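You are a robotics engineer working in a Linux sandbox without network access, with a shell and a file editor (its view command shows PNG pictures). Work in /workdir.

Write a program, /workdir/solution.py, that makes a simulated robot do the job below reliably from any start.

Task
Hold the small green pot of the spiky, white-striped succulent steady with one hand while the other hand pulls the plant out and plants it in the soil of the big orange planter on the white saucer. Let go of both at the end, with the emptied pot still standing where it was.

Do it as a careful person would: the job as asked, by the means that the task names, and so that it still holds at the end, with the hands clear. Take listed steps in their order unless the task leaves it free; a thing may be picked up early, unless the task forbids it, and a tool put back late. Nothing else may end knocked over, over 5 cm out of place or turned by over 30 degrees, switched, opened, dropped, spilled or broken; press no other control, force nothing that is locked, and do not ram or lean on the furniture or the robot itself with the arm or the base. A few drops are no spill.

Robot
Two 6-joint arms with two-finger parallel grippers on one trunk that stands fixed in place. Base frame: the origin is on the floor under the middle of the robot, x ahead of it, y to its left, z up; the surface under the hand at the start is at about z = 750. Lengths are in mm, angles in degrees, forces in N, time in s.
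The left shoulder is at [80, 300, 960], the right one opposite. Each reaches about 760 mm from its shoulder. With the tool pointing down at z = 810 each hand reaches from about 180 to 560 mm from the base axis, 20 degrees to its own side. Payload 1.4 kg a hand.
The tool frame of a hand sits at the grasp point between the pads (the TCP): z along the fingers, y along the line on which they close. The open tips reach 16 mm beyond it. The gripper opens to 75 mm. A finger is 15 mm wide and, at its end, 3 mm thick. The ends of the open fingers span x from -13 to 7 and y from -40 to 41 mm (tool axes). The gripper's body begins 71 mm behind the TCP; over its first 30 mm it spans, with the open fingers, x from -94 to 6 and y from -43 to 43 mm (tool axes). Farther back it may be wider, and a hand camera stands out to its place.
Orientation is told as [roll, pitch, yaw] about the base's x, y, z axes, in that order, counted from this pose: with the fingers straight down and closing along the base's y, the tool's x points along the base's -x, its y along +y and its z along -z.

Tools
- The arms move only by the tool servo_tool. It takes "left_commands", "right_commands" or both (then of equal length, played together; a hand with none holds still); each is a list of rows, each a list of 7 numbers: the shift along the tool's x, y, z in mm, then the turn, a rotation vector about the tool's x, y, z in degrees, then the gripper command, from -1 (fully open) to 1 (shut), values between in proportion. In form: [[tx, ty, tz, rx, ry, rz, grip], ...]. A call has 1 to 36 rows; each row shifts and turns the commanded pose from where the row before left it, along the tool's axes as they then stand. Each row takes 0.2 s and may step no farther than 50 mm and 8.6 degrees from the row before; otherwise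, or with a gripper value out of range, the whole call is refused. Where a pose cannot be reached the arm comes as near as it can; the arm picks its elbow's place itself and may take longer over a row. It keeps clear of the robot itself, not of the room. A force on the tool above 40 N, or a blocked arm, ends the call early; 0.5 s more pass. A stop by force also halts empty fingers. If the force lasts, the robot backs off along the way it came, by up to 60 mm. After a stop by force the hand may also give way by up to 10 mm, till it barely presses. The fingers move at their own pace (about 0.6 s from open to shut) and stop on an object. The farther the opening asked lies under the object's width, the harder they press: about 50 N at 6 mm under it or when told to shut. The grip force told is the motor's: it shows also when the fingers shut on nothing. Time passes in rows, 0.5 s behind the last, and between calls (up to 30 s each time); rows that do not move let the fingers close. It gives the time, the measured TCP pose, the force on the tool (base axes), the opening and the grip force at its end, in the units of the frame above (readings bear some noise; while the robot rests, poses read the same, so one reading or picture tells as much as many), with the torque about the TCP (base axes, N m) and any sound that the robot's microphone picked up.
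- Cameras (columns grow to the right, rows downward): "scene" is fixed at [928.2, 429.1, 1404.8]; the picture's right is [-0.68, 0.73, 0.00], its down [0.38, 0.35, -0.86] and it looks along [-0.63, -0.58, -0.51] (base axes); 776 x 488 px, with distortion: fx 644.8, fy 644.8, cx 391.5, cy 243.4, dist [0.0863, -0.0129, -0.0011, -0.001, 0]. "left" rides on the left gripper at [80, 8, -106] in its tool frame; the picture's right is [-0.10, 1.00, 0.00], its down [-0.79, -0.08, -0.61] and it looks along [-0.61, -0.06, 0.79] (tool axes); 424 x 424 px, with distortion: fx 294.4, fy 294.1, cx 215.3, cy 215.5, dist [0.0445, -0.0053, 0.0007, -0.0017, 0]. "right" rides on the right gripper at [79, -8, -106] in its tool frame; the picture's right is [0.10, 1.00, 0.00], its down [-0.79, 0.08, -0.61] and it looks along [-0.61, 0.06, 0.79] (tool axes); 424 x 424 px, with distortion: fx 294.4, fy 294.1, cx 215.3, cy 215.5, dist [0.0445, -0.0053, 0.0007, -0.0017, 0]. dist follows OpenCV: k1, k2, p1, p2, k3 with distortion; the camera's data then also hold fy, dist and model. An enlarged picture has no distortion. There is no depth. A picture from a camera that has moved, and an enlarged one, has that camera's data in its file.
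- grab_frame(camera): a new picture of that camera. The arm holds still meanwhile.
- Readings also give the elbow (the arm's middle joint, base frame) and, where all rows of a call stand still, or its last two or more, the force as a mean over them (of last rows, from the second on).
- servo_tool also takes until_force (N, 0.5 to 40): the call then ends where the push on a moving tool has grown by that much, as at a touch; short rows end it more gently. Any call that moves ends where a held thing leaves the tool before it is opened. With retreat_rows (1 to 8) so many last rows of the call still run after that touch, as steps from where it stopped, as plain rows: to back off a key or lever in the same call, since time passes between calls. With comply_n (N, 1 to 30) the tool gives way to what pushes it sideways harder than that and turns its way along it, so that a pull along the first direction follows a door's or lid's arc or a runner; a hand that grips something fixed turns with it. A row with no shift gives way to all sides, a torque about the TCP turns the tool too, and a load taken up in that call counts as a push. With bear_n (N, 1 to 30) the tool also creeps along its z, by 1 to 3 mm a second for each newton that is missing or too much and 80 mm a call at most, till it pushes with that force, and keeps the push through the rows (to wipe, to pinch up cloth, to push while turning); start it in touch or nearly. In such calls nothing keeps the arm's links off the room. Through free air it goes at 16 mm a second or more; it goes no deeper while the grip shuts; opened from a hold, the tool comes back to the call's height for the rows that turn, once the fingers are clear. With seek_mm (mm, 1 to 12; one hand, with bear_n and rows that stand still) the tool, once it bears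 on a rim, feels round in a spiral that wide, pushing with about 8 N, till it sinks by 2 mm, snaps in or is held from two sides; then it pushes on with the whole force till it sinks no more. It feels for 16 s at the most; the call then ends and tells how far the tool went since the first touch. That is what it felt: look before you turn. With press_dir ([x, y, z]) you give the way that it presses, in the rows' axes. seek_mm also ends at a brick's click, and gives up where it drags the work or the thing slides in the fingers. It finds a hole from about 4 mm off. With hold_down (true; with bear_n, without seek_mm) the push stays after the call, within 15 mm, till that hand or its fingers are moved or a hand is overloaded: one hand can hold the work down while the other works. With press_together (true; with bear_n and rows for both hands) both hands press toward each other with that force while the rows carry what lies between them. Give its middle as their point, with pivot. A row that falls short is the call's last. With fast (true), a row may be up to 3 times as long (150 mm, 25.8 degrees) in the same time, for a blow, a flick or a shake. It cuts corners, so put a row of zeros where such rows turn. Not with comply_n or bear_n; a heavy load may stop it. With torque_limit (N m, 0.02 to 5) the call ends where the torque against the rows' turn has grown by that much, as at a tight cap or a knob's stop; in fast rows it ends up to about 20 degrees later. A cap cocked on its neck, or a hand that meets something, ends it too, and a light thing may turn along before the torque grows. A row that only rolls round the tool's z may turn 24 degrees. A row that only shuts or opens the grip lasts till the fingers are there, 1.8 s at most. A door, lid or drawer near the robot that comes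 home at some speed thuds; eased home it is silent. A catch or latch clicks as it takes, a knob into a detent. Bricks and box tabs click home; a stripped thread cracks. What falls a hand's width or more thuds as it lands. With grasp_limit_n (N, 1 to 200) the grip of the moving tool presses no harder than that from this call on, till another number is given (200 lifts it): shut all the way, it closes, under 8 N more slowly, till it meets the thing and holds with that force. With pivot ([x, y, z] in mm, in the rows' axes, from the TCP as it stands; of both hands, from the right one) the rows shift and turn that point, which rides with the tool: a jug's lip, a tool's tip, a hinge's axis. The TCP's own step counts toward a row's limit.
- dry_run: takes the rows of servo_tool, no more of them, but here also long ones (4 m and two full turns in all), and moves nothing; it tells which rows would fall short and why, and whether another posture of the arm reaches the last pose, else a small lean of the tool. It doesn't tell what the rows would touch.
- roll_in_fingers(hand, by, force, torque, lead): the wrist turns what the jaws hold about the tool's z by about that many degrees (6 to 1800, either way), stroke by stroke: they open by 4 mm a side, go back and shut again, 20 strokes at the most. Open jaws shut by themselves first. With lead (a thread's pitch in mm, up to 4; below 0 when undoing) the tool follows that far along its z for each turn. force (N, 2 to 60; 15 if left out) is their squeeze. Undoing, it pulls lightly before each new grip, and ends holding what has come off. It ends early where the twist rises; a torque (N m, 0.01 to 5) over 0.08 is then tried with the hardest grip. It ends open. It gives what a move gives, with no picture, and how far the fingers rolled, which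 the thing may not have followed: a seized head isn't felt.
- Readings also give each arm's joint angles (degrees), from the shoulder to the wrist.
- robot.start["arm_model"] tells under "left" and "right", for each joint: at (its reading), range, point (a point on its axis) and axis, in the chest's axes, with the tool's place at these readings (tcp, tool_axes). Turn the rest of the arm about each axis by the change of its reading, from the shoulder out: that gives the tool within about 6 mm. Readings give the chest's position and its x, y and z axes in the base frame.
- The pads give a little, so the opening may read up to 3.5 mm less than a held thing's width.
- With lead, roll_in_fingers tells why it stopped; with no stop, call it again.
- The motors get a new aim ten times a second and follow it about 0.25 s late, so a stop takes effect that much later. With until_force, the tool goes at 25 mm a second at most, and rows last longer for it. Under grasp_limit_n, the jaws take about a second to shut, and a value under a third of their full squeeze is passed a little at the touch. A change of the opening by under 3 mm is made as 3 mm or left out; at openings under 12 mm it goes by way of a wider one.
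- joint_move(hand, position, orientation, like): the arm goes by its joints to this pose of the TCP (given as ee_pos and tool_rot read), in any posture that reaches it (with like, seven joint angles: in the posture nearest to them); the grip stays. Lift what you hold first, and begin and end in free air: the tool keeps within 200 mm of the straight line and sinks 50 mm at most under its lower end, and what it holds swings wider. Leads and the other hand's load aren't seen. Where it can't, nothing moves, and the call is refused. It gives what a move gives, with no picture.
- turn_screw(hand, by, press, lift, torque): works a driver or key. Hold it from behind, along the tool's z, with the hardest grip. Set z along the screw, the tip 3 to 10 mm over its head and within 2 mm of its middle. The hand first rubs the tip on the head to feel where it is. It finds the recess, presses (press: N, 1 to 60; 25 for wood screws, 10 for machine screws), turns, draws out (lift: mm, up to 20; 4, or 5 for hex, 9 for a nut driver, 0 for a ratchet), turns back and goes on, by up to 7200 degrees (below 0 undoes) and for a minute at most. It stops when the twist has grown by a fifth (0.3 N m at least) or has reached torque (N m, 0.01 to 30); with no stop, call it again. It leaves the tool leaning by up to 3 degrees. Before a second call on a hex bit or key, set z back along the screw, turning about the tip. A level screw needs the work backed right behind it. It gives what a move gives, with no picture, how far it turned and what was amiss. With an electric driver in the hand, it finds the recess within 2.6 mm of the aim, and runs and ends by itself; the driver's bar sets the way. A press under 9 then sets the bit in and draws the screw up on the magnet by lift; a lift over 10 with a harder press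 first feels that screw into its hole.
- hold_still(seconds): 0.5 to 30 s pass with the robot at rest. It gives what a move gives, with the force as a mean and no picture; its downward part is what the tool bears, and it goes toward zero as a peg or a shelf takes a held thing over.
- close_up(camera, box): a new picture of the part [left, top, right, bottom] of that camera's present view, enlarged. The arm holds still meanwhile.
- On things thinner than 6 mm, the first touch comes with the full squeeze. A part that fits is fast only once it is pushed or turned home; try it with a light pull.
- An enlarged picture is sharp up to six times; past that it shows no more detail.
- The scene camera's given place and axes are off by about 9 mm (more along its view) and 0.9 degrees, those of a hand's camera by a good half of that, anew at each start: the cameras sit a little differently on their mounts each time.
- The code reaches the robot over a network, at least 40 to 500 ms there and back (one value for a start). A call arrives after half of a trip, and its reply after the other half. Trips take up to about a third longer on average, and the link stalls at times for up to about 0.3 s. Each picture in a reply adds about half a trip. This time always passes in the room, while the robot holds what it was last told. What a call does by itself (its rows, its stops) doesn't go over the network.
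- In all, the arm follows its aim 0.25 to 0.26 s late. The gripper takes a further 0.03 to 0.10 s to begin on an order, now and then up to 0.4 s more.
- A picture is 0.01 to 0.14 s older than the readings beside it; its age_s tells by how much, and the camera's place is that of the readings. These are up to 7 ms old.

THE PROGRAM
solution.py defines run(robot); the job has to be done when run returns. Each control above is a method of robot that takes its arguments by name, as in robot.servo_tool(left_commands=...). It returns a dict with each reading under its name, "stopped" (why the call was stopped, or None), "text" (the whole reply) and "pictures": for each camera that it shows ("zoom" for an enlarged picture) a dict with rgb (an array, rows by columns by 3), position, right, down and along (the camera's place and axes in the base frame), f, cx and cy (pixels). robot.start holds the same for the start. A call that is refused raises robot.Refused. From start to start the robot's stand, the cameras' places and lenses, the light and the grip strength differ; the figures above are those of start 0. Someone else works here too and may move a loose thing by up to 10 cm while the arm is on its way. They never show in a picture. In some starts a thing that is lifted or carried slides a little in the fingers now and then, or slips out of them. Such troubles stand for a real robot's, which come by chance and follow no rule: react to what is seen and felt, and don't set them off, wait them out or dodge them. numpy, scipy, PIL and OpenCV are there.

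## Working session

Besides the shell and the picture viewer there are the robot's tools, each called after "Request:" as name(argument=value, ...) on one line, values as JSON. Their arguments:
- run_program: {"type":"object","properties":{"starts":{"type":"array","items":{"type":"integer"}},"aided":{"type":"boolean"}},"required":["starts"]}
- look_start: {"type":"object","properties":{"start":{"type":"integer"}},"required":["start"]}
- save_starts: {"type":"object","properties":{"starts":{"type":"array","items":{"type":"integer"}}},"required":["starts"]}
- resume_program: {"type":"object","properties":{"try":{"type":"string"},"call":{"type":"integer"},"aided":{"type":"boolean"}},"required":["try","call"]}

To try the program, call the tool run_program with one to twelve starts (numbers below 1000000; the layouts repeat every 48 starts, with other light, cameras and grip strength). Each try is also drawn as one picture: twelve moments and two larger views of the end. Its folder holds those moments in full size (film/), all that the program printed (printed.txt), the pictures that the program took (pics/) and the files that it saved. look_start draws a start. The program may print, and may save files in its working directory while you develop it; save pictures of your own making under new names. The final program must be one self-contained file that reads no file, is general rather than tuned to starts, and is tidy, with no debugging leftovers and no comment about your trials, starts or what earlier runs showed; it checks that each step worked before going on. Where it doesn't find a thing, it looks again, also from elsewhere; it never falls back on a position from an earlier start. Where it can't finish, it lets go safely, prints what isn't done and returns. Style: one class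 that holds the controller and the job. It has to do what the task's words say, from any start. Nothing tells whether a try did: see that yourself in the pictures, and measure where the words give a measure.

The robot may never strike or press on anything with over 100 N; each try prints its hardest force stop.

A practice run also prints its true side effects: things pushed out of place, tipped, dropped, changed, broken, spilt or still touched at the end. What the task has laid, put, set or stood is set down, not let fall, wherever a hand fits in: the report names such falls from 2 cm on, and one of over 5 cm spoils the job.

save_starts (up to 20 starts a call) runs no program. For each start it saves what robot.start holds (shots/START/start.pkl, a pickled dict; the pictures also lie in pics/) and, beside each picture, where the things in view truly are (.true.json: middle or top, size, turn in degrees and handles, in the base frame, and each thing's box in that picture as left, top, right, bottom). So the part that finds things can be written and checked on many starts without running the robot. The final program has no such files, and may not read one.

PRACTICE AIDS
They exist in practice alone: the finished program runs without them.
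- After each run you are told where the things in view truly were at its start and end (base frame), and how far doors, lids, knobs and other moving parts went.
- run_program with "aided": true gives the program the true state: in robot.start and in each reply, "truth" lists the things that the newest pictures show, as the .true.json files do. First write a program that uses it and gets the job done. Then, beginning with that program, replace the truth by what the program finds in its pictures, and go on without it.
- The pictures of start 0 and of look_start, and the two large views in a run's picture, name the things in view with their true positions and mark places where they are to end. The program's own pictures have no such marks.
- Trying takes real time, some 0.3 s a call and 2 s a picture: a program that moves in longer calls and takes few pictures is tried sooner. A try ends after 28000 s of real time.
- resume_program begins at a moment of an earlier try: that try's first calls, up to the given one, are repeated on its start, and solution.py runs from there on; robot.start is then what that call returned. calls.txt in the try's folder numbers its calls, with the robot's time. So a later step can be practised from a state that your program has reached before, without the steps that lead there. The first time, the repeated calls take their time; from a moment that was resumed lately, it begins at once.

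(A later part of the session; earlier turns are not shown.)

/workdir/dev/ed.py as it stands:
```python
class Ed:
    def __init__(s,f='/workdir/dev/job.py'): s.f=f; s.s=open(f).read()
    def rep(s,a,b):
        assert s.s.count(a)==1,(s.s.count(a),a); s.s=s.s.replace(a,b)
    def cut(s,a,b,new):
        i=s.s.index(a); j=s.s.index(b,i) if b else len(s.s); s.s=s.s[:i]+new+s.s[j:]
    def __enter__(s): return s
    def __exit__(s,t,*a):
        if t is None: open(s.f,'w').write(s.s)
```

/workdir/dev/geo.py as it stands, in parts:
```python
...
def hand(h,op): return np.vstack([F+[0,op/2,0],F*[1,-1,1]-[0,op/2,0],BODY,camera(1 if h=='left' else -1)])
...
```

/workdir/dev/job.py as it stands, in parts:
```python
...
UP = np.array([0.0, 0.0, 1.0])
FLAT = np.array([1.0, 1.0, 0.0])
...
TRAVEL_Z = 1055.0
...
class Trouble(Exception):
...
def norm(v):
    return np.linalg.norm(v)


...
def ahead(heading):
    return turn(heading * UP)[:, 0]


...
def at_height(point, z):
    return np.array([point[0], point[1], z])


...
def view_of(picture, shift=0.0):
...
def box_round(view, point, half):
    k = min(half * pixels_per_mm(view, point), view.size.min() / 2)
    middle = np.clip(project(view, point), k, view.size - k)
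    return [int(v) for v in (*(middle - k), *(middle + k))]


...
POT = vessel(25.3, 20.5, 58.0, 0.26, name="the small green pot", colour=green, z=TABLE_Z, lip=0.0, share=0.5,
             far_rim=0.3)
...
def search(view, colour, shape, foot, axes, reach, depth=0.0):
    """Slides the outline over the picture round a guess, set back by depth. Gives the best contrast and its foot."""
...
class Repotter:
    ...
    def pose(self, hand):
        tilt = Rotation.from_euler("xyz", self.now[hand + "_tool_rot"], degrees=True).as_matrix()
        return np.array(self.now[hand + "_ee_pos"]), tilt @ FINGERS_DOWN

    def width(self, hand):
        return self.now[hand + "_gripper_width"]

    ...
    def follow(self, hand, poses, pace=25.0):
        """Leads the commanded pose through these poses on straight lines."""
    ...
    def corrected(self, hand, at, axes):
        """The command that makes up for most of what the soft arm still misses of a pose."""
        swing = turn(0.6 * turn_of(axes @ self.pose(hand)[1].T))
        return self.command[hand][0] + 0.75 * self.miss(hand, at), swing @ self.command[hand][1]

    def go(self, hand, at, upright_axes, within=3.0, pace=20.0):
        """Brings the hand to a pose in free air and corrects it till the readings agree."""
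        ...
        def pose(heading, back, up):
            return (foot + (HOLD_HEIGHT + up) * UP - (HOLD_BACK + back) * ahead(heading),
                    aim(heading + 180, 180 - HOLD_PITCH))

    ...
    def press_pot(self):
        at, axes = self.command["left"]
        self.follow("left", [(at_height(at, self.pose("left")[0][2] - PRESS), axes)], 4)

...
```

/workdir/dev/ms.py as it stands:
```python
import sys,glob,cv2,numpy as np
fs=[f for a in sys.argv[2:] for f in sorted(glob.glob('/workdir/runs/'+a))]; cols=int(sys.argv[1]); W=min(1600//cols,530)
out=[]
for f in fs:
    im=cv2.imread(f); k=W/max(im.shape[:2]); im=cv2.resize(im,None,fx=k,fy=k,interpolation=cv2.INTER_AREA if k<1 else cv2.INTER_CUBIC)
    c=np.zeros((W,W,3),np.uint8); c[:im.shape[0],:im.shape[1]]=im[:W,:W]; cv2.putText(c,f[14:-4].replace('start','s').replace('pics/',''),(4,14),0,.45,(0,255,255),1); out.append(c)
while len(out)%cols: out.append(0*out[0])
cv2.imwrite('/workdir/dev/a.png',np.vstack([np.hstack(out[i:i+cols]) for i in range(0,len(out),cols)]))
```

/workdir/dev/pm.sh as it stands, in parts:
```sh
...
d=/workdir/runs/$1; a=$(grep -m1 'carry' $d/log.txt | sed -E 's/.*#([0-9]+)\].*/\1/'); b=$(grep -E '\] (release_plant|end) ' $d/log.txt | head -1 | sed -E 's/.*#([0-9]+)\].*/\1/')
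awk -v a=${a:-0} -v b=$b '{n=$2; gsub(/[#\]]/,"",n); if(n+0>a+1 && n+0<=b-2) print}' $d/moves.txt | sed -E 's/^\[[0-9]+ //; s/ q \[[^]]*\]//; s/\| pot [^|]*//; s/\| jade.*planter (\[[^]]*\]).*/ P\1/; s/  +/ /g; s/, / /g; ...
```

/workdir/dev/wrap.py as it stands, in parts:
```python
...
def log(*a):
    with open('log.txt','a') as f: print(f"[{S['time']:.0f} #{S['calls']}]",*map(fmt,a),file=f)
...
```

View /workdir/runs/066_start707/film.png

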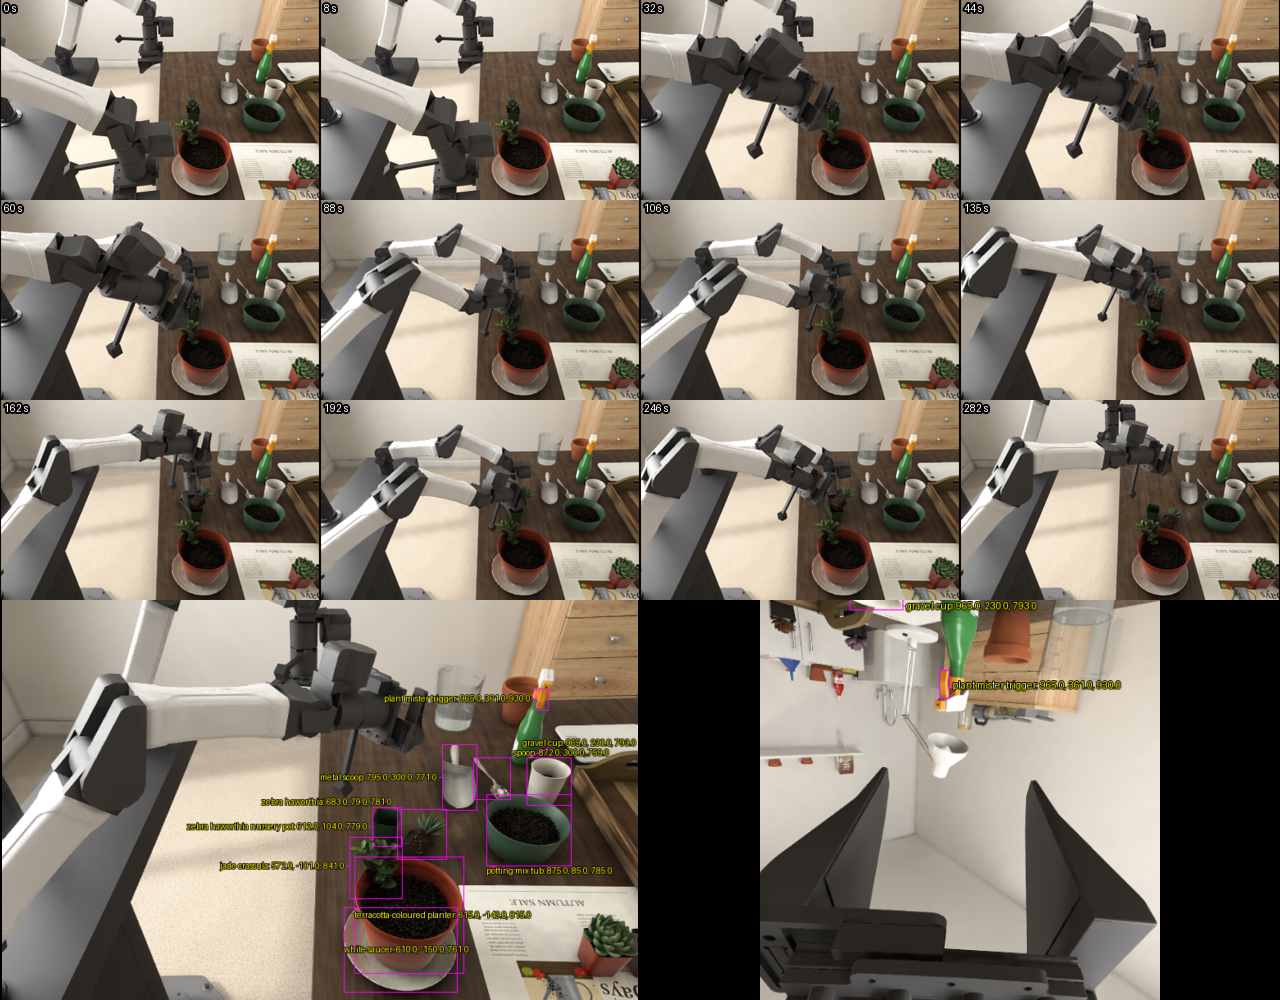

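```bash
cd /workdir; d=runs/066_start707; grep -E '#(2[5-9]|[345][0-9]|60)\]' $d/moves.txt | sed -E 's/ F \[[^]]*\]//; s/\| plant.*//; s/  +/ /g' | cut -c1-200; grep -E 'measure (left|right) pot' $d/log.txt | head -7;  grep -E 'measure (left|right) pot' runs/062_start707/log.txt | head -7; d=runs/062_start707; grep -E '#(3[5-9]|[45][0-9]|6[0-9]|70)\]' $d/moves.txt | sed -E 's/ F \[[^]]*\]//; s/\| plant.*//; s/  +/ /g' | cut -c1-200; ls runs/066_start707/pics | sed -n 1,200p | tr '\n' ' ' | cut -c1-1500
```

```text
[38 #25] l 15 p [430.5 300.5 925.7] c-p [-0.5 -0.5 4.3] rot [-0.2 -0.6 0.3] q [-10.5 28.8 0. 83.1 72.2 80.9 68.9] w 75.0 | pot [610, 100, 779] y-90 t0 z750 
[44 #26] l 17 p [600.7 204.6 889.1] c-p [-0.2 -3.3 -5.1] rot [-0.7 0.8 -0.1] q [-5.8 68.1 0. 38. 70.7 44.7 93.3] w 75.0 | pot [610, 100, 779] y-90 t0 z750 
[48 #29] l 4 p [604. 194.8 835. ] c-p [-2. -3.5 -7.7] rot [-0.9 1.2 -0.2] q [-5.1 73.8 0. 40.8 62.5 41.8 94.7] w 75.0 | pot [610, 100, 779] y-90 t0 z750 
[49 #30] l 2 p [602. 192.1 824.9] c-p [-0.6 -3.6 -3.4] rot [-0.7 0.4 -0.2] q [-4.9 75.9 0. 39.1 63.7 41.4 94.8] w 75.0 | pot [610, 100, 779] y-90 t0 z750 
[53 #33] l 5 p [608.3 174.9 806.8] c-p [-1. -3. -4.4] rot [-0.4 0.5 -0.3] q [-3. 82.2 0. 30.3 65.1 41.3 94.9] w 75.0 | pot [610, 100, 779] y-90 t0 z750 
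[54 #34] l 2 p [607.5 172.9 801.9] c-p [-0.7 -3.4 -2.8] rot [-0.7 0.4 -0.3] q [-2.8 83.5 0. 28.8 65.8 41.3 94.9] w 75.0 | pot [610, 100, 779] y-90 t0 z750 
[59 #37] l 6 p [611.2 124.3 793. ] c-p [ 0.5 -2.6 -0.4] rot [ 0. -0.3 0.3] q [ 2.3 83.1 0. 32. 57.7 41.3 102.3] w 75.0 | pot [610, 100, 779] y-90 t0 z750 
[60 #38] l 2 p [610.2 123.5 789.4] c-p [ 1. -3.4 2.9] rot [ 0.1 -0.1 -0.3] q [ 2.4 81.1 0. 37.2 53.3 41.3 103.4] w 75.0 | pot [610, 100, 779] y-90 t0 z750 
[62 #39] l 2 p [611. 123.3 794.2] c-p [-0.1 -4.1 0.5] rot [ 0.2 -0.3 -0.5] q [ 2.4 81.2 0. 35.7 54.9 41.2 103.3] w 75.0 | pot [610, 100, 779] y-90 t0 z750 
[63 #40] l 2 p [612. 120.8 796.9] c-p [-1.4 -2.5 -3.4] rot [ 0.3 0.1 -0.4] q [ 2.7 81.3 0. 35.1 55. 41.2 103.3] w 75.0 | pot [610, 100, 779] y-90 t0 z750 
[64 #41] l 2 p [613.1 120.8 797.7] c-p [-2.3 -1.9 -7.4] rot [ 0.2 0.3 -0.3] q [ 2.7 82.3 0. 32.8 56.6 41.4 103. ] w 75.0 | pot [610, 100, 779] y-90 t0 z750 
[65 #42] l 2 p [613.2 120.9 794. ] c-p [-2.3 -1.7 -7.5] rot [ 0.2 0.3 -0.3] q [ 2.7 83.1 0. 31.8 56.9 41.4 103. ] w 75.0 | pot [610, 100, 779] y-90 t0 z750 
[67 #43] l 3 p [612.1 121.9 792.2] c-p [ 1.1 -1. 1.8] rot [-0. -0.4 -0.1] q [ 2.6 83.1 0. 32.2 56.9 41.4 103. ] w 75.0 | pot [610, 100, 779] y-90 t0 z750 
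[70 #44] l 1 p [612.1 121.1 795.4] c-p [ 1.1 -0.2 -1.4] rot [ 0. -0.3 -0. ] q [ 2.6 82.7 0. 32.4 57. 41.3 103. ] w 46.1 | pot [611, 100, 782] y-89 t3 z752 
[71 #45] l 4 p [614.2 121.2 792.6] c-p [-1. -0.3 -9.2] rot [ 0.3 0.4 -0.1] q [ 2.6 83.2 0. 32.1 56.1 41.2 103. ] w 46.1 | pot [613, 100, 780] y-89 t2 z750 
[75 #46] r 12 p [ 500.6 3.8 1054.5] c-p [2.1 4.8 0.5] rot [ 0.3 -0.3 0.1] q [33.2 20.9 0. 77.6 27. 84.6 -3.9] w 74.8 | pot [613, 100, 780] y-89 t2 z750 
[78 #47] r 10 p [537.6 39.8 894.6] c-p [ 3.4 1. -1.6] rot [ 0.3 0.1 -0.1] q [33.1 43.6 0. 73.1 18.1 81.6 -1.1] w 74.8 | pot [613, 100, 780] y-89 t2 z750 
[83 #50] r 7 p [580.1 50.9 824.9] c-p [-0.8 -3.4 -8.9] rot [-0.2 0.6 -0.1] q [ 31.5 52.9 0. 85.1 -19.3 80.4 0. ] w 74.8 | pot [613, 100, 780] y-89 t2 z750 
[84 #51] r 2 p [580.9 49. 818.6] c-p [-1. -3.2 -9.3] rot [-0.2 0.6 0. ] q [ 31.2 53.6 0. 85. -19.7 80.2 -0.1] w 74.8 | pot [613, 100, 780] y-89 t2 z750 
[88 #54] r 7 p [608.5 75.6 821.6] c-p [-1.8 1.9 -7. ] rot [-0.2 0.5 -0.3] q [ 32. 61.1 0. 69.6 -12.3 80.5 0.3] w 74.8 | pot [614, 100, 780] y-89 t2 z750 
[89 #55] r 2 p [607.6 76.7 816.7] c-p [-2. 2.4 -7.3] rot [-0.2 0.4 -0.2] q [ 32.2 61.6 0. 69.4 -12.3 80.9 0.7] w 74.8 | pot [614, 100, 780] y-89 t2 z750 
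[93 #58] r 8 p [624. 102.1 814.4] c-p [7.4 1.9 1.8] rot [ 0.8 -1.9 -1.1] q [33.2 70.6 0. 50.1 0.1 80.7 1. ] w 74.9 | pot [623, 110, 780] y-87 t2 z750 
[94 #59] r 2 p [625. 103.6 814.8] c-p [10.7 1. 2.8] rot [ 1.2 -2.9 -1.7] q [33.3 71. 0. 49.4 0.3 80.8 1. ] w 74.9 | pot [623, 111, 780] y-87 t3 z750 
[95 #60] r 2 p [627.1 104. 814.3] c-p [12.2 0.1 4.4] rot [ 1.2 -3.2 -2.3] q [33.2 71.2 0. 49.7 -1.2 80.7 1.1] w 74.9 | pot [624, 111, 780] y-87 t3 z749 
[44 #28] measure left pot -> ([614.5 102.2 753.3] 0.16) lean R[-3.1  1.5  0. ] 
[49 #32] measure left pot -> ([614.6 102.2 753.4] 0.54) lean R[-3.3  1.5  0. ] 
[54 #36] measure left pot -> ([613.8 101.8 753.6] 0.76) lean R[-3.3  1.4  0. ] 
[78 #49] measure right pot -> ([629.1  89.3 733. ] -0.50) lean R[1.2 6.1 0. ] 
[84 #53] measure right pot -> ([629.7  96.8 731.6] -0.07) lean R[1.5 5.9 0. ] 
[89 #57] measure right pot -> ([627.6 100.8 733.2] 0.06) lean R[1.6 5.9 0. ] 
[135 #83] measure right pot -> ([635.9 106.  740. ] -1.83) lean R[-4.3  6.7  0. ] 
[36 #28] measure left pot -> ([614.5 102.3 753.2] 0.32) lean R[-3.1  1.4  0. ] 
[41 #32] measure left pot -> ([614.6 102.2 753.4] 0.47) lean R[-3.3  1.6  0. ] 
[45 #36] measure left pot -> ([613.6 102.  753.5] 0.67) lean R[-3.2  1.6  0. ] 
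[68 #52] measure right pot -> ([628.1  94.7 734. ] -0.89) lean R[-1.2  5.7  0. ] 
[72 #56] measure right pot -> ([628.9  97.9 732.8] -0.54) lean R[-0.8  5.6  0. ] 
[76 #60] measure right pot -> ([626.7 102.2 733.5] -0.29) lean R[-0.7  5.5  0. ] 
[101 #76] measure right pot -> ([630.   97.2 734.4] 0.42) lean R[-1.1  5.8  0. ] 
[49 #37] l 5 p [611.2 126.3 790.2] c-p [ 0.3 -4.5 2.3] rot [ 0.2 -0.3 -0.3] q [ 2.1 82.7 0. 33.7 56.2 41.1 102.8] w 75.0 | pot [610, 100, 779] y-90 t0 z750 
[50 #38] l 1 p [609.6 122. 789.4] c-p [ 0.9 -3.1 4.8] rot [ 0.1 -0.4 -0.2] q [ 2.6 82.1 0. 34.8 55.4 41.4 103. ] w 75.0 | pot [610, 100, 779] y-90 t0 z750 
[51 #39] l 1 p [609.4 122. 789.8] c-p [ 1.2 -2.8 6.7] rot [ 0.2 -0.5 -0.3] q [ 2.6 81.8 0. 35.5 55. 41.4 103.1] w 75.0 | pot [610, 100, 779] y-90 t0 z750 
[52 #40] l 1 p [608.5 121.9 791. ] c-p [ 2.2 -2.4 7.5] rot [ 0.1 -1. -0.4] q [ 2.6 81.6 0. 35.6 55.4 41.4 103.1] w 75.0 | pot [610, 100, 779] y-90 t0 z750 
[53 #41] l 1 p [611.3 121.8 796.4] c-p [ 0.2 -1.8 3.2] rot [ 0.2 -0.3 -0.3] q [ 2.6 81.4 0. 34.9 55.5 41.4 102.9] w 75.0 | pot [610, 100, 779] y-90 t0 z750 
[54 #42] l 1 p [610.6 122.2 794.5] c-p [ 1. -2.2 2.2] rot [ 0.1 -0.2 -0.3] q [ 2.6 81.4 0. 35.1 55.4 41.4 102.9] w 75.0 | pot [610, 100, 779] y-90 t0 z750 
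[55 #43] l 1 p [611.8 121.8 796.3] c-p [-0.3 -1.8 -1.1] rot [ 0.2 0.1 -0.2] q [ 2.6 81.5 0. 34.6 55.7 41.4 103. ] w 75.0 | pot [610, 100, 779] y-90 t0 z750 
[56 #44] l 1 p [612. 121.7 796.2] c-p [-0.5 -1.8 -3.9] rot [ 0.2 0.4 -0.3] q [ 2.6 81.6 0. 34.5 55.6 41.4 103. ] w 75.0 | pot [610, 100, 779] y-90 t0 z750 
[57 #45] l 1 p [613. 121.8 794.6] c-p [-1.5 -1.9 -5.1] rot [ 0.2 0.7 -0.4] q [ 2.6 82.5 0. 33. 56.2 41.4 103. ] w 75.0 | pot [610, 100, 779] y-90 t0 z750 
[58 #46] l 2 p [613.1 123. 792.4] c-p [-0.1 -1.2 2.2] rot [-0. 0.1 0. ] q [ 2.5 82.4 0. 33.7 55.5 41.4 103. ] w 75.0 | pot [610, 100, 779] y-90 t0 z750 
[60 #47] l 1 p [610.9 122.6 790.3] c-p [ 2.1 -0.8 4.3] rot [-0. -0.5 -0.1] q [ 2.5 82.1 0. 34.7 55.2 41.4 103.2] w 45.9 | pot [610, 100, 779] y-90 t0 z750 
[62 #48] l 5 p [614.3 122.6 789.7] c-p [ -1.3 -0.8 -11.4] rot [ 0. 0.5 -0.1] q [ 2.5 82.8 0. 33.6 54.7 41.3 103.2] w 46.0 | pot [613, 100, 779] y-90 t1 z750 
[65 #49] r 10 p [ 499.6 3.5 1054.6] c-p [2.9 5.3 0.4] rot [ 0.3 -0.3 -0.1] q [33.2 20.7 0. 77.8 27.1 84.4 -4.1] w 74.8 | pot [613, 99, 779] y-90 t1 z750 
[68 #50] r 9 p [538. 41.1 895.2] c-p [ 2.8 -0.2 -2.2] rot [ 0.2 -0.1 -0.1] q [33.2 43.9 0. 72.6 18.6 81.7 -1. ] w 74.8 | pot [614, 99, 779] y-90 t1 z750 
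[71 #53] r 5 p [579.3 56.2 825.3] c-p [-1. -3.2 -8.3] rot [-0.3 0.3 0.1] q [ 32.5 53.2 0. 83. -16.1 82.3 -1.3] w 74.8 | pot [614, 99, 779] y-90 t1 z750 
[72 #54] r 1 p [579.8 54.7 819.6] c-p [-1.1 -3.3 -8.8] rot [-0.3 0.2 0.1] q [ 32.3 53.9 0. 83. -16.7 82.1 -1.3] w 74.8 | pot [614, 99, 779] y-90 t1 z750 
[75 #57] r 2 p [607.3 75.8 822.6] c-p [-1.3 2.8 -6.8] rot [-0.1 0.6 0.1] q [ 32.7 60.8 0. 68.8 -10.1 82.5 -1.2] w 74.8 | pot [614, 99, 779] y-90 t1 z750 
[76 #58] r 1 p [605.5 77.5 815.8] c-p [-0.8 3. -5. ] rot [-0.2 0.4 0.2] q [ 32.8 61.6 0. 68.5 -10.1 82.5 -0.8] w 74.8 | pot [614, 99, 779] y-89 t1 z750 
[79 #61] r 5 p [632.1 103.8 823.4] c-p [-1.5 1.7 -6.9] rot [-0.4 0.4 -0. ] q [33.6 71.1 0. 48. 0.1 83. -0.5] w 74.8 | pot [615, 99, 779] y-89 t1 z750 
[80 #62] r 1 p [631. 105.1 817.6] c-p [-1.4 1.7 -6.3] rot [-0.3 0.4 -0. ] q [33.7 71.8 0. 47.6 0.1 83.2 -0.5] w 74.8 | pot [615, 99, 779] y-89 t1 z750 
[81 #63] r 1 p [631.4 107. 818.6] c-p [-1.8 -0.2 -7.3] rot [-0.5 0.3 -0.2] q [33.8 72.3 0. 46.5 0.8 83. -0.3] w 55.9 | pot [615, 99, 779] y-89 t1 z750 
[83 #64] r 4 p [630.6 107.3 818.9] c-p [-1. -0.5 7.4] rot [-0.4 0.2 -0.2] q [33.9 72.1 0. 46.7 0.9 83.1 -0.3] w 55.8 | pot [615, 99, 779] y-89 t1 z750 
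[85 #65] r 4 p [628. 105. 823.] c-p [ 1.9 1.4 18.3] rot [ 0.6 -0.9 0.1] q [33.9 71.5 0. 45.8 3.8 83.4 -0.3] w 55.8 | pot [613, 96, 779] y-89 t1 z750 
[86 #66] r 4 p [629. 103. 837.8] c-p [ 2.2 4. 18.5] rot [ 1. -1.4 0.3] q [33.7 69.8 0. 46.1 5.1 83.4 -0.3] w 55.8 | pot [613, 96, 779] y-89 t1 z750 
[88 #67] r 4 p [627.8 106. 849.5] c-p [ 4. 3.2 21.8] rot [ 1.3 -1.9 0.2] q [33.9 69.1 0. 45. 6.7 83.1 -0.3] w 55.8 | pot [613, 96, 779] y-89 t1 z750 
[90 #68] r 4 p [631.4 106.8 871.1] c-p [0. 0. 0.] rot [0. 0. 0.] q [33.9 67.6 0. 43.9 7.7 83.2 -0.4] w 31.5 | pot [613, 97, 779] y-89 t1 z750 
[91 #69] r 1 p [631.8 106.2 872.1] c-p [-0.4 0.6 -1. ] rot [-0.1 0. -0.1] q [33.7 67.5 0. 44. 7.7 82.9 -0.4] w 0.0 | pot [613, 97, 779] y-89 t1 z750 
[93 #70] r 1 p [634.2 102.7 870.3] c-p [-2.8 4.1 0.8] rot [0.2 0.1 0.7] q [33.6 67.6 0. 44.1 7.5 83.7 -0.3] w 74.9 | pot [615, 101, 779] y-89 t1 z750 
000_left.json 000_left.png 000_right.json 000_right.png 000_scene.json 000_scene.png 002_zoom.json 002_zoom.png 004_zoom.json 004_zoom.png 006_zoom.json 006_zoom.png 009_zoom.json 009_zoom.png 010_scene.json 010_scene.png 011_zoom.json 011_zoom.png 012_scene.json 012_scene.png 013_zoom.json 013_zoom.png 017_right.json 017_right.png 018_right.json 018_right.png 024_right.json 024_right.png 025_right.json 025_right.png 028_scene.json 028_scene.png 029_zoom.json 029_zoom.png 034_left.json 034_left.png 035_zoom.json 035_zoom.png 039_left.json 039_left.png 040_zoom.json 040_zoom.png 044_left.json 044_left.png 045_zoom.json 045_zoom.png 060_right.json 060_right.png 061_zoom.json 061_zoom.png 065_right.json 065_right.png 066_zoom.json 066_zoom.png 070_right.json 070_right.png 071_zoom.json 071_zoom.png 103_right.json 103_right.png 104_zoom.json 104_zoom.png 105_right.json 105_right.png 108_right.json 108_right.png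 109_zoom.json 109_zoom.png 113_right.json 113_right.png 114_zoom.json 114_zoom.png 128_right.json 128_right.png 129_zoom.json 129_zoom.png 130_right.json 130_right.png 133_right.json 133_right.png 134_zoom.json 134_zoom.png 139_right.json 139_right.png 140_zoom.json 140_zoom.png 151_right.json 151_right.png 152_zoom.json 152_zoom.png 153_right.json 153_right.png 156_right.json 156_right.png 157_zoom.json 157_zoom.png 161_right.json 161_right.png 162_zoom.json 162_zoom.png 172_right.json 172_right.png 173_zoom.json 173_zoom.png 174_right.json 174_right.png 178_right.json 17
```

```bash
cd /workdir; for s in 303 606 1111 505; do d=runs/066_start$s; a=$(grep -m1 shut_on $d/log.txt | sed -E 's/.*#([0-9]+)\].*/\1/'); b=$(grep -m1 pull_out $d/log.txt | sed -E 's/.*#([0-9]+)\].*/\1/'); awk -v a=$a -v b=$b '{n=$2; gsub(/[#\]]/,"",n); if(n+0>=a-1 && n+0<=b) print}' $d/moves.txt | sed -E 's/ q \[[^]]*\]//; s/\| jade.*//; s/  +/ /g; s/, / /g' | cut -c1-200; echo; done
```

```text
[94 #58] r 2 p [616.3 109.5 842.9] c-p [-0.5 1.5 -5.2] rot [-0.5 0.4 -0.3] F [-4.7 -3.8 0.7] w 75.0 | pot [610 99 779] y-89 t0 z750 | plant [610 97 806] y-89 t0 z753 
[96 #59] r 1 p [615.6 111.3 842.2] c-p [ 0.2 -0.3 -4.5] rot [-0.4 0.4 -0.4] F [-4.6 -4.8 2.5] w 56.4 | pot [611 99 779] y-89 t0 z750 | plant [611 95 807] y-88 t1 z752 
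[97 #60] r 5 p [615.7 111. 843.5] c-p [0.1 0. 9.2] rot [-0.2 0.1 -0.3] F [-2.7 -2.5 -0.5] w 56.4 | pot [610 98 779] y-89 t0 z750 | plant [611 94 807] y-89 t1 z753 
[99 #61] r 5 p [614.7 108.5 848.4] c-p [ 1. 2.7 19.3] rot [ 0.8 -0.9 -0.1] F [ 1.7 1.3 -2.9] w 56.4 | pot [609 96 779] y-89 t0 z750 | plant [609 92 812] y-89 t2 z758 
[101 #62] r 5 p [613.5 109. 863.5] c-p [ 1.7 3.4 19.2] rot [ 1.2 -1.2 0.1] F [ 6.4 3.8 -2.9] w 56.4 | pot [609 96 779] y-89 t0 z750 | plant [609 92 826] y-89 t1 z772 
[103 #63] r 5 p [612.3 108.7 872.8] c-p [ 3.2 4.6 24.9] rot [ 1.6 -1.9 0.1] F [-0.8 0.5 -2.4] w 56.4 | pot [609 96 779] y-89 t0 z750 | plant [607 92 836] y-89 t2 z782 
[105 #64] r 5 p [612.1 108.9 882.1] c-p [ 4.7 5.4 30.6] rot [ 2.1 -2.5 0.1] F [ 6.4 4.6 -3.9] w 56.4 | pot [609 96 779] y-89 t0 z750 | plant [607 92 844] y-89 t2 z790 
[107 #65] r 5 p [612. 107.9 885.7] c-p [ 6.2 7.3 42. ] rot [ 3.2 -3.5 0.1] F [-0.3 -1. -6.1] w 56.4 | pot [609 95 780] y-89 t1 z751 | plant [606 91 848] y-89 t2 z794 
[108 #66] r 5 p [614.1 108.7 902.7] c-p [ 5.6 8.2 40. ] rot [ 3.6 -3.6 0.2] F [-0.2 0.6 -3.8] w 56.4 | pot [610 98 781] y-89 t1 z751 | plant [609 92 865] y-89 t1 z811 
[110 #67] r 4 p [614.5 108.5 909.2] c-p [ 5.1 9.4 42.1] rot [ 3.5 -4. 0.4] F [ 8. 4.8 -4.1] w 56.4 | pot [611 98 781] y-89 t1 z751 | plant [610 92 871] y-89 t1 z817 
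[114 #68] r 15 p [ 625.9 49.9 1039.8] c-p [ 1.1 -1.6 15.2] rot [ 0.7 -1.3 0.4] F [ 0.6 0.3 -1.8] w 56.4 | pot [611 99 779] y-89 t0 z750 | plant [619 37 1004] y-89 t2 z950 

[102 #66] r 2 p [626.6 162.8 835.2] c-p [-0.8 -2.6 -8.5] rot [-0.7 0.7 -0.2] F [-7.5 -6.4 1.8] w 74.6 | pot [614 149 779] y-89 t0 z750 | plant [614 146 806] y-89 t0 z753 
[103 #67] r 1 p [626. 164.2 836. ] c-p [-0.2 -4. -9.3] rot [-0.9 0.8 -0.3] F [-5.7 -4.8 1.2] w 55.8 | pot [614 149 779] y-88 t1 z750 | plant [615 144 807] y-89 t4 z752 
[105 #68] r 5 p [626.1 163.7 836.5] c-p [-0.3 -3.5 5.2] rot [-0.8 0.7 -0.3] F [-2.1 -1.5 -1. ] w 55.8 | pot [614 149 779] y-88 t1 z750 | plant [615 144 807] y-89 t4 z752 
[107 #69] r 5 p [624.1 161.1 839.1] c-p [ 1.5 -0.7 17.6] rot [ 0.5 -0.6 -0.2] F [13.9 10.7 -5.4] w 55.8 | pot [612 146 779] y-89 t1 z750 | plant [613 141 809] y-89 t3 z753 
[109 #70] r 5 p [623.8 160. 852.7] c-p [ 2.1 1.8 19. ] rot [ 1.1 -1.3 -0.2] F [10.6 8.2 -3. ] w 55.7 | pot [612 146 779] y-89 t1 z750 | plant [612 141 823] y-89 t3 z767 
[111 #71] r 5 p [624.2 160.7 864.4] c-p [ 2.2 3.3 22.3] rot [ 1.5 -1.8 -0. ] F [ 7.4 6.8 -2.6] w 55.7 | pot [612 146 779] y-89 t1 z750 | plant [613 141 834] y-89 t3 z779 
[113 #72] r 5 p [624.6 163.1 880.2] c-p [ 1.9 2.6 21.5] rot [ 1.4 -1.5 -0.1] F [ 2.7 2.2 -2.5] w 55.7 | pot [612 146 779] y-89 t1 z750 | plant [615 143 850] y-89 t3 z795 
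[114 #73] r 5 p [624.2 162.5 890.4] c-p [ 2.4 3.2 26.3] rot [ 1.6 -1.7 -0.1] F [ 6.5 5.3 -3.1] w 55.7 | pot [612 146 779] y-89 t1 z750 | plant [614 142 860] y-89 t3 z805 
[116 #74] r 5 p [623. 160.6 895.9] c-p [ 3.8 5.4 34. ] rot [ 2.9 -3.2 0.1] F [-2.5 -2.5 -3.2] w 55.7 | pot [612 146 779] y-89 t1 z750 | plant [612 140 866] y-89 t3 z810 
[118 #75] r 4 p [624.5 160.4 900.1] c-p [ 3.3 7.3 38.9] rot [ 3.4 -3.6 0.4] F [ 8.2 6.3 -4.3] w 55.7 | pot [613 147 780] y-88 t1 z750 | plant [613 140 870] y-89 t3 z814 
[122 #76] r 16 p [ 629.7 100.6 1033.5] c-p [ 0.6 -2.8 21.5] rot [ 1. -1.9 0.1] F [-2.4 -0.8 -2.4] w 55.7 | pot [613 147 780] y-88 t0 z750 | plant [616 85 1006] y-89 t4 z950 

[116 #58] r 2 p [636.4 150.2 817.2] c-p [ -2.9 1.5 -10.8] rot [-0.7 0.8 0.2] F [-3.1 -3.2 2.2] w 75.0 | pot [612 149 779] y-89 t1 z750 | plant [611 147 806] y-90 t1 z753 
[118 #59] r 1 p [635.6 152. 816.4] c-p [ -2.1 -0.3 -10. ] rot [-0.7 0.6 -0.1] F [-3.3 -2.5 1.3] w 57.2 | pot [612 149 779] y-89 t1 z750 | plant [612 145 807] y-89 t1 z753 
[120 #60] r 5 p [635.1 151.4 817.1] c-p [-1.6 0.3 4.3] rot [-0.6 0.5 -0.1] F [ 8.4 5.5 -4. ] w 57.2 | pot [612 149 779] y-89 t1 z750 | plant [612 145 807] y-89 t1 z753 
[122 #61] r 5 p [634.6 149.8 824.1] c-p [-1.1 2. 12.3] rot [ 0.1 -0.3 -0.1] F [12.1 8.7 -4.7] w 57.2 | pot [612 148 779] y-89 t1 z750 | plant [611 144 813] y-89 t1 z760 
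[124 #62] r 5 p [631.3 148.4 831.4] c-p [ 1.7 4.2 20. ] rot [ 0.8 -1.1 -0. ] F [ 1.7 1.1 -3.6] w 57.2 | pot [612 148 779] y-89 t1 z750 | plant [609 143 821] y-89 t1 z768 
[127 #63] r 5 p [632.1 149.7 847.3] c-p [ 3. 4.6 19.1] rot [ 1.3 -1.6 0. ] F [ 6.4 3.4 -3.3] w 57.2 | pot [612 148 779] y-89 t1 z750 | plant [610 144 837] y-89 t1 z783 
[129 #64] r 5 p [634.7 151.6 861.1] c-p [ 1.8 3.5 20.3] rot [ 1.2 -1.7 0.1] F [ 2.1 1.3 -1.1] w 57.2 | pot [612 148 779] y-89 t1 z750 | plant [611 146 851] y-89 t2 z796 
[131 #65] r 5 p [634.8 151.7 871.8] c-p [ 1.8 3.3 24.6] rot [ 1.3 -1.9 0.2] F [ 4.8 3.8 -2.2] w 57.2 | pot [612 148 779] y-89 t1 z750 | plant [610 146 861] y-89 t2 z806 
[133 #66] r 5 p [634.7 151.8 887.2] c-p [ 2. 3. 21.7] rot [ 1.3 -2. 0.1] F [ 0.7 0.2 -2.4] w 57.2 | pot [612 148 779] y-89 t1 z750 | plant [609 145 876] y-89 t2 z821 
[139 #67] r 21 p [ 638.6 85.1 1033.3] c-p [ 2.3 -0.5 21.3] rot [ 1.5 -2.6 0.4] F [ 6. 4. -0.5] w 57.2 | pot [612 148 779] y-89 t1 z750 | plant [622 91 1076] y-89 t9 z1017 

[104 #60] r 2 p [630.9 154.1 822.9] c-p [ 0. -3.1 -6.1] rot [-0.4 0.1 -0.1] F [-13.1 -9.4 2.6] w 75.0 | pot [611 150 779] y-88 t1 z750 | plant [610 147 806] y-88 t1 z753 
[106 #61] r 1 p [631.1 154.2 823.3] c-p [-0.2 -3.2 -6.5] rot [-0.4 0.2 -0.3] F [-4.3 -3.7 1.9] w 57.3 | pot [611 150 779] y-88 t1 z750 | plant [611 146 807] y-87 t1 z753 
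[108 #62] r 5 p [630.5 153.6 824.2] c-p [ 0.4 -2.6 7.6] rot [-0.4 0.2 -0.3] F [ 6.3 5.7 -3.5] w 57.3 | pot [611 150 779] y-88 t1 z750 | plant [611 146 807] y-87 t1 z753 
[110 #63] r 5 p [628.2 152.3 831.5] c-p [ 2.7 -1.3 15.3] rot [ 0.3 -0.8 -0.4] F [11.4 9.5 -5.4] w 57.3 | pot [611 149 779] y-88 t1 z750 | plant [610 145 814] y-87 t2 z760 
[112 #64] r 5 p [627.6 151.5 839.6] c-p [ 4.3 0. 22.2] rot [ 1.1 -1.8 -0.6] F [ 1.4 2.1 -3.2] w 57.3 | pot [611 149 779] y-88 t1 z750 | plant [609 144 823] y-87 t1 z768 
[114 #65] r 5 p [629. 152.3 851.8] c-p [ 4.3 0.3 25. ] rot [ 1.3 -2.2 -0.5] F [ 1.2 -0.4 -3.2] w 57.3 | pot [611 149 779] y-88 t1 z750 | plant [610 145 835] y-87 t2 z780 
[116 #66] r 5 p [629.6 152.7 867.3] c-p [ 4.1 0.4 24.5] rot [ 1.2 -2.1 -0.5] F [ 1.5 1.7 -2.4] w 57.3 | pot [611 149 779] y-88 t1 z750 | plant [612 145 850] y-87 t3 z795 
[118 #67] r 5 p [630.5 152.4 880.9] c-p [ 3.2 0.9 25.9] rot [ 1.4 -2.3 -0.4] F [-0.6 -0.4 -3.1] w 57.1 | pot [612 149 779] y-88 t1 z750 | plant [612 145 863] y-87 t2 z808 
[120 #68] r 4 p [629.1 152. 890.8] c-p [ 4.1 1.9 26.8] rot [ 1.8 -2.6 -0.3] F [ 9.7 7.8 -3.1] w 57.1 | pot [612 149 779] y-88 t1 z750 | plant [612 144 873] y-88 t2 z818 
[126 #69] r 20 p [ 638.1 86.1 1046.3] c-p [-0. -2. 8.7] rot [ 0.4 -1.1 0.2] F [3. 3. 0.7] w 57.1 | pot [612 149 780] y-88 t1 z750 | plant [624 84 1062] y-88 t6 z1005 
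```

```bash
cd /workdir; cat > dev/exp19.py <<'EOF'
import wrap as W,job,numpy as np,cv2
from job import *
def run(robot):
    def save(n,r): cv2.imwrite(n,list(r['pictures'].values())[0]['rgb'][:,:,::-1])
    save('z1.png',robot.grab_frame(camera='left'))
    save('z2.png',robot.close_up(camera='left',box=[90,60,340,310]))
    save('z3.png',robot.grab_frame(camera='right'))
    v=view_of(robot.grab_frame(camera='scene')['pictures']['scene'])
    save('z4.png',robot.close_up(camera='scene',box=box_round(v,np.array([615,110,820.]),90)))
EOF
cat > solution.py <<'EOF'
import sys; sys.path.insert(0,'/workdir/dev')
from exp19 import run
EOF
```

```text
(no output)
```

Request:
resume_program(try="066_start707", call=60, aided=true)

```text
start 707: the program ran to its end; ended at 97 s after 5 calls; force stops 0; side effects: pot spare is still touched; haworthia is still touched; picture: runs/067_start707/film.png
truly, at the start (base frame, mm): zebra haworthia nursery pot middle [610.0, 100.0, 779.0], turned -90.0 degrees; zebra haworthia middle [610.0, 98.0, 806.0], turned -90.0 degrees; jade crassula middle [572.0, -101.0, 841.0], turned -90.0 degrees; terracotta-coloured planter middle [615.0, -149.0, 815.0], turned -90.0 degrees; white saucer middle [610.0, -150.0, 761.0], turned -90.0 degrees; metal scoop middle [795.0, 300.0, 771.0], turned 82.0 degrees
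truly, at the end (base frame, mm): zebra haworthia nursery pot middle [624.0, 111.0, 780.0], turned -87.0 degrees; zebra haworthia middle [624.0, 112.0, 809.0], turned -88.0 degrees; jade crassula middle [572.0, -101.0, 841.0], turned -90.0 degrees; metal scoop middle [795.0, 300.0, 771.0], turned 82.0 degrees; potting mix tub middle [875.0, 85.0, 785.0], turned -90.0 degrees; terracotta-coloured planter middle [615.0, -149.0, 815.0], turned -90.0 degrees; white saucer middle [610.0, -150.0, 761.0], turned -90.0 degrees; spoon middle [872.0, 300.0, 759.0], turned -84.0 degrees; gravel cup middle [965.0, 230.0, 793.0], turned -90.0 degrees; green echeveria middle [905.0, -181.0, 801.0], turned -89.0 degrees; green echeveria nursery pot middle [909.0, -179.0, 779.0], turned -89.0 degrees; plant mister trigger middle [965.0, 361.0, 930.0], turned to -0.0 degrees (shut 0.0, open 20.0); plant mister middle [975.0, 390.0, 862.0], turned 70.0 degrees
truly, parts that move: plant mister trigger turns from 0 (shut) to 20 (open) degrees: -0 at the start, -0 to -0 on the way, -0 at the end
```

```bash
cd /workdir; python3 dev/ms.py 3 "067*/z*.png" "066_start707/pics/070_right.png" "066_start707/pics/071_zoom.png"
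```

```text
(no output)
```

View /workdir/dev/a.png

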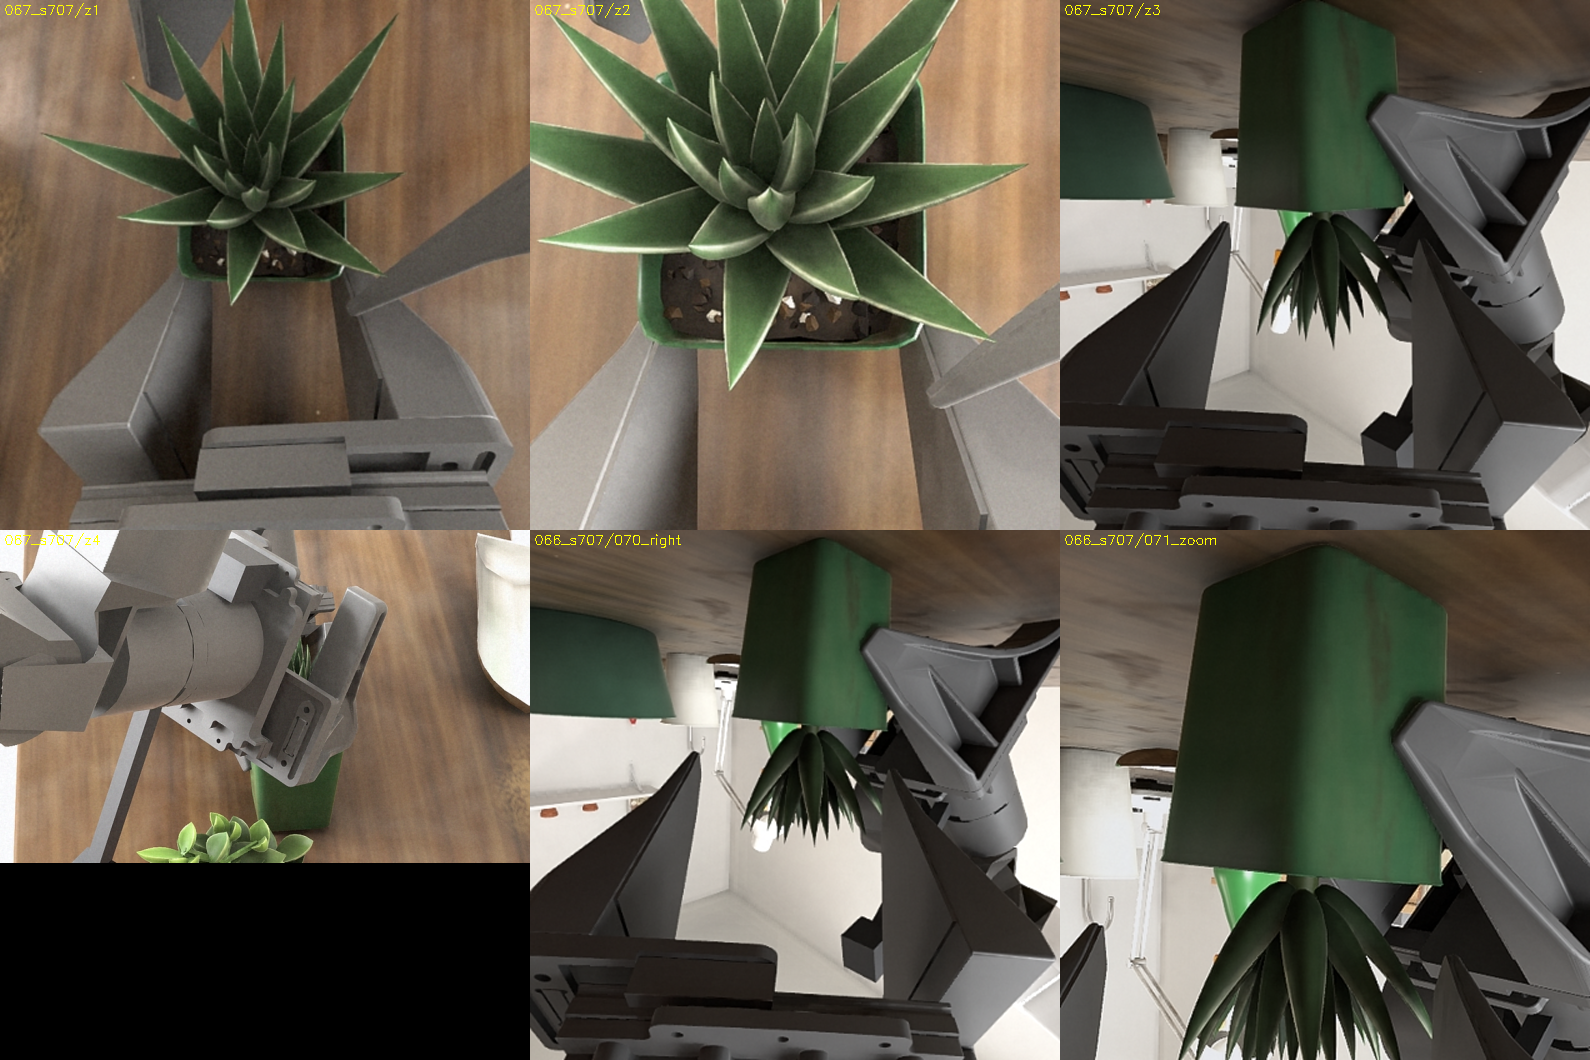

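```bash
cd /workdir/dev; python3 - <<'EOF'
from ed import Ed
with Ed() as e:
    e.rep('''        self.press_pot()
        self.follow("right", [(at_height(pose(150''','''        self.check_pot_held()
        self.press_pot()
        self.follow("right", [(at_height(pose(150''')
    e.rep('''        self.go("right", *pose(0, 0, pitch), within=2, pace=8)
''','''        steady = self.pose("left")[0]
        # The last stretch slopes down, which takes the fingertips over those of the left hand.
        self.go("right", *pose(24, 11, pitch), within=6, pace=8)
        self.go("right", *pose(0, 0, pitch), within=2, pace=8)
        if norm((self.pose("left")[0] - steady) * FLAT) > 7:
            self.go("right", *pose(35, 10, pitch), within=6, pace=8)
            raise Trouble("the right hand pushes the pot aside")
''')
    e.cut('''        for _ in range(12):
            self.check_pot_held()''','''    def check_hold''','''        while self.holds_pot() and self.command["right"][0][2] < self.pose("right")[0][2] + 60:
            risen = self.pose("right")[0][2] - start[2]
            if risen > POT.height + 4:
                at, aside = self.command["right"][0], ahead(self.pot.heading)
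                return self.follow("right", [(at + 40 * aside + 10 * UP, axes),
                                             (at_height(at + 70 * aside, TRAVEL_Z), axes)], 12)
            goal = start + min(risen + 20, POT.height + 14) * UP
            self.follow("right", [self.corrected("right", goal, axes)], 4)
        self.follow("right", [(start, axes)], 4)
        self.held = None
        raise Trouble("the plant doesn't come out of the pot")

''')
    e.rep('''    def check_pot_held(self):
        if not 40 < self.width("left") < 56:
            raise Trouble("the left hand has no hold of the pot")
''','''    def holds_pot(self):
        return 40 < self.width("left") < 56

    def check_pot_held(self):
        if not self.holds_pot():
            raise Trouble("the left hand has no hold of the pot")
''')
EOF
grep -n "while self.holds_pot" -B4 -A14 job.py
```

```text
704-
705-    def pull_out(self):
706-        """Draws the root ball straight up out of the pot, then lifts it past the left hand's camera."""
707-        start, axes = self.pose("right")
708:        while self.holds_pot() and self.command["right"][0][2] < self.pose("right")[0][2] + 60:
709-            risen = self.pose("right")[0][2] - start[2]
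710-            if risen > POT.height + 4:
711-                at, aside = self.command["right"][0], ahead(self.pot.heading)
712-                return self.follow("right", [(at + 40 * aside + 10 * UP, axes),
713-                                             (at_height(at + 70 * aside, TRAVEL_Z), axes)], 12)
714-            goal = start + min(risen + 20, POT.height + 14) * UP
715-            self.follow("right", [self.corrected("right", goal, axes)], 4)
716-        self.follow("right", [(start, axes)], 4)
717-        self.held = None
718-        raise Trouble("the plant doesn't come out of the pot")
719-
720-    def check_hold(self):
721-        """Sees how the plant now sits in the fingers."""
722-        self.settle("right")
```

```bash
cd /workdir/dev; python3 - <<'EOF'
from ed import Ed
with Ed() as e:
    e.cut('''        while self.holds_pot() and self.command''','''        self.follow("right", [(start, axes)], 4)''','''        for _ in range(12):
            at, aside = self.command["right"][0], ahead(self.pot.heading)
            risen = self.pose("right")[0][2] - start[2]
            if self.holds_pot() and risen > POT.height + 4:
                return self.follow("right", [(at + 40 * aside + 10 * UP, axes),
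                                             (at_height(at + 70 * aside, TRAVEL_Z), axes)], 12)
            # A harder pull would make the soft arm fling the plant once it came free.
            if not self.holds_pot() or at[2] - start[2] > risen + 55:
                break
            goal = start + min(risen + 20, POT.height + 14) * UP
            self.follow("right", [self.corrected("right", goal, axes)], 4)
''')
EOF
cat > /workdir/solution.py <<'EOF'
import sys; sys.path.insert(0,'/workdir/dev')
from wrap import run
EOF
cat > /workdir/dev/lead.py <<'EOF'
import glob,re,numpy as np,os,sys
def vec(s): return np.array([float(x) for x in s.replace(',',' ').split()])
for d in [d for a in sys.argv[1:] for d in sorted(glob.glob('/workdir/runs/'+a))]:
    if not os.path.exists(d+'/moves.txt'): continue
    L=open(d+'/log.txt').read(); a=re.search(r'#(\d+)\] shut_on ->',L); b=re.search(r'#(\d+)\] pull_out',L)
    if not(a and b): continue
    out=[];pots=[]
    for l in open(d+'/moves.txt'):
        m=re.search(r'#(\d+)\] (\w) (\d+) p \[([^\]]*)\] c-p \[([^\]]*)\].*\| pot \[([^\]]*)\]',l)
        if m and int(a[1])<int(m[1])<int(b[1]): out.append(int(vec(m[5])[2]))
        if m and m[2]=='r' and int(a[1])-9<int(m[1])<=int(a[1]): pots.append(vec(m[6]))
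    print(os.path.basename(d),out,'pot moved',np.ptp(pots,axis=0) if pots else '')
EOF
python3 /workdir/dev/lead.py '04[2-9]*' '059*' '06[0-6]*'
```

```text
042_start19 [-10, 4, 16, 28, 27, 38, 43, 54, 55, 48] pot moved [2. 3. 0.]
042_start28 [8, 13, 15, 18, 18, 18] pot moved [1. 0. 0.]
042_start30 [5, 17, 22, 22, 25, 25, 24] pot moved [1. 0. 0.]
042_start35 [7, 18, 20, 22, 24, 26, 32] pot moved [1. 0. 0.]
049_start37 [6, 14, 15, 19, 21, 28, 35, 38] pot moved [1. 0. 0.]
049_start38 [7, 16, 19, 16, 22, 23, 28] pot moved [0. 0. 0.]
049_start40 [9, 17, 18, 16, 20, 21] pot moved [0. 0. 0.]
049_start41 [9, 13, 15, 18, 20, 17] pot moved [0. 0. 0.]
049_start42 [8, 15, 17, 18, 18, 20] pot moved [0. 0. 0.]
049_start43 [9, 13, 16, 18, 18, 23, 25] pot moved [1. 0. 0.]
049_start44 [7, 16, 16, 19, 19, 26, 35, 39] pot moved [1. 0. 0.]
049_start45 [8, 16, 20, 20, 20, 20] pot moved [1. 0. 0.]
049_start46 [7, 16, 20, 19, 20, 25, 32, 34] pot moved [1. 0. 0.]
049_start47 [11, 16, 15, 16, 19, 25, 28] pot moved [0. 0. 0.]
059_start2 [8, 15] pot moved [0. 0. 0.]
059_start3 [7, 15, 18, 19, 22, 25, 32] pot moved [0. 0. 0.]
059_start4 [7, 13, 17, 19, 21, 25, 31] pot moved [1. 0. 0.]
060_start1 [5, 19, 16, 21, 25, 23, 23] pot moved [0. 0. 0.]
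060_start2 [8, 16, 14] pot moved [0. 0. 0.]
060_start38 [6, 15, 17, 21, 21, 23, 26] pot moved [0. 0. 0.]
062_start1111 [-2, 9, 10, 6, 4, 16, 1] pot moved [2. 2. 1.]
062_start505 [18, 22, 22, 25, 19] pot moved [0. 0. 0.]
062_start707 [7, 18, 18, 21] pot moved [1. 0. 0.]Traceback (most recent call last):
  File "/workdir/dev/lead.py", line 5, in <module>
    L=open(d+'/log.txt').read(); a=re.search(r'#(\d+)\] shut_on ->',L); b=re.search(r'#(\d+)\] pull_out',L)
      ~~~~^^^^^^^^^^^^^^
FileNotFoundError: [Errno 2] No such file or directory: '/workdir/runs/063_start1111/log.txt'
```

```bash
cd /workdir; sed -i 's/risen + 55:/risen + 65:/' dev/job.py; python3 -c "import ast;ast.parse(open('dev/job.py').read())"
```

```text
(no output)
```

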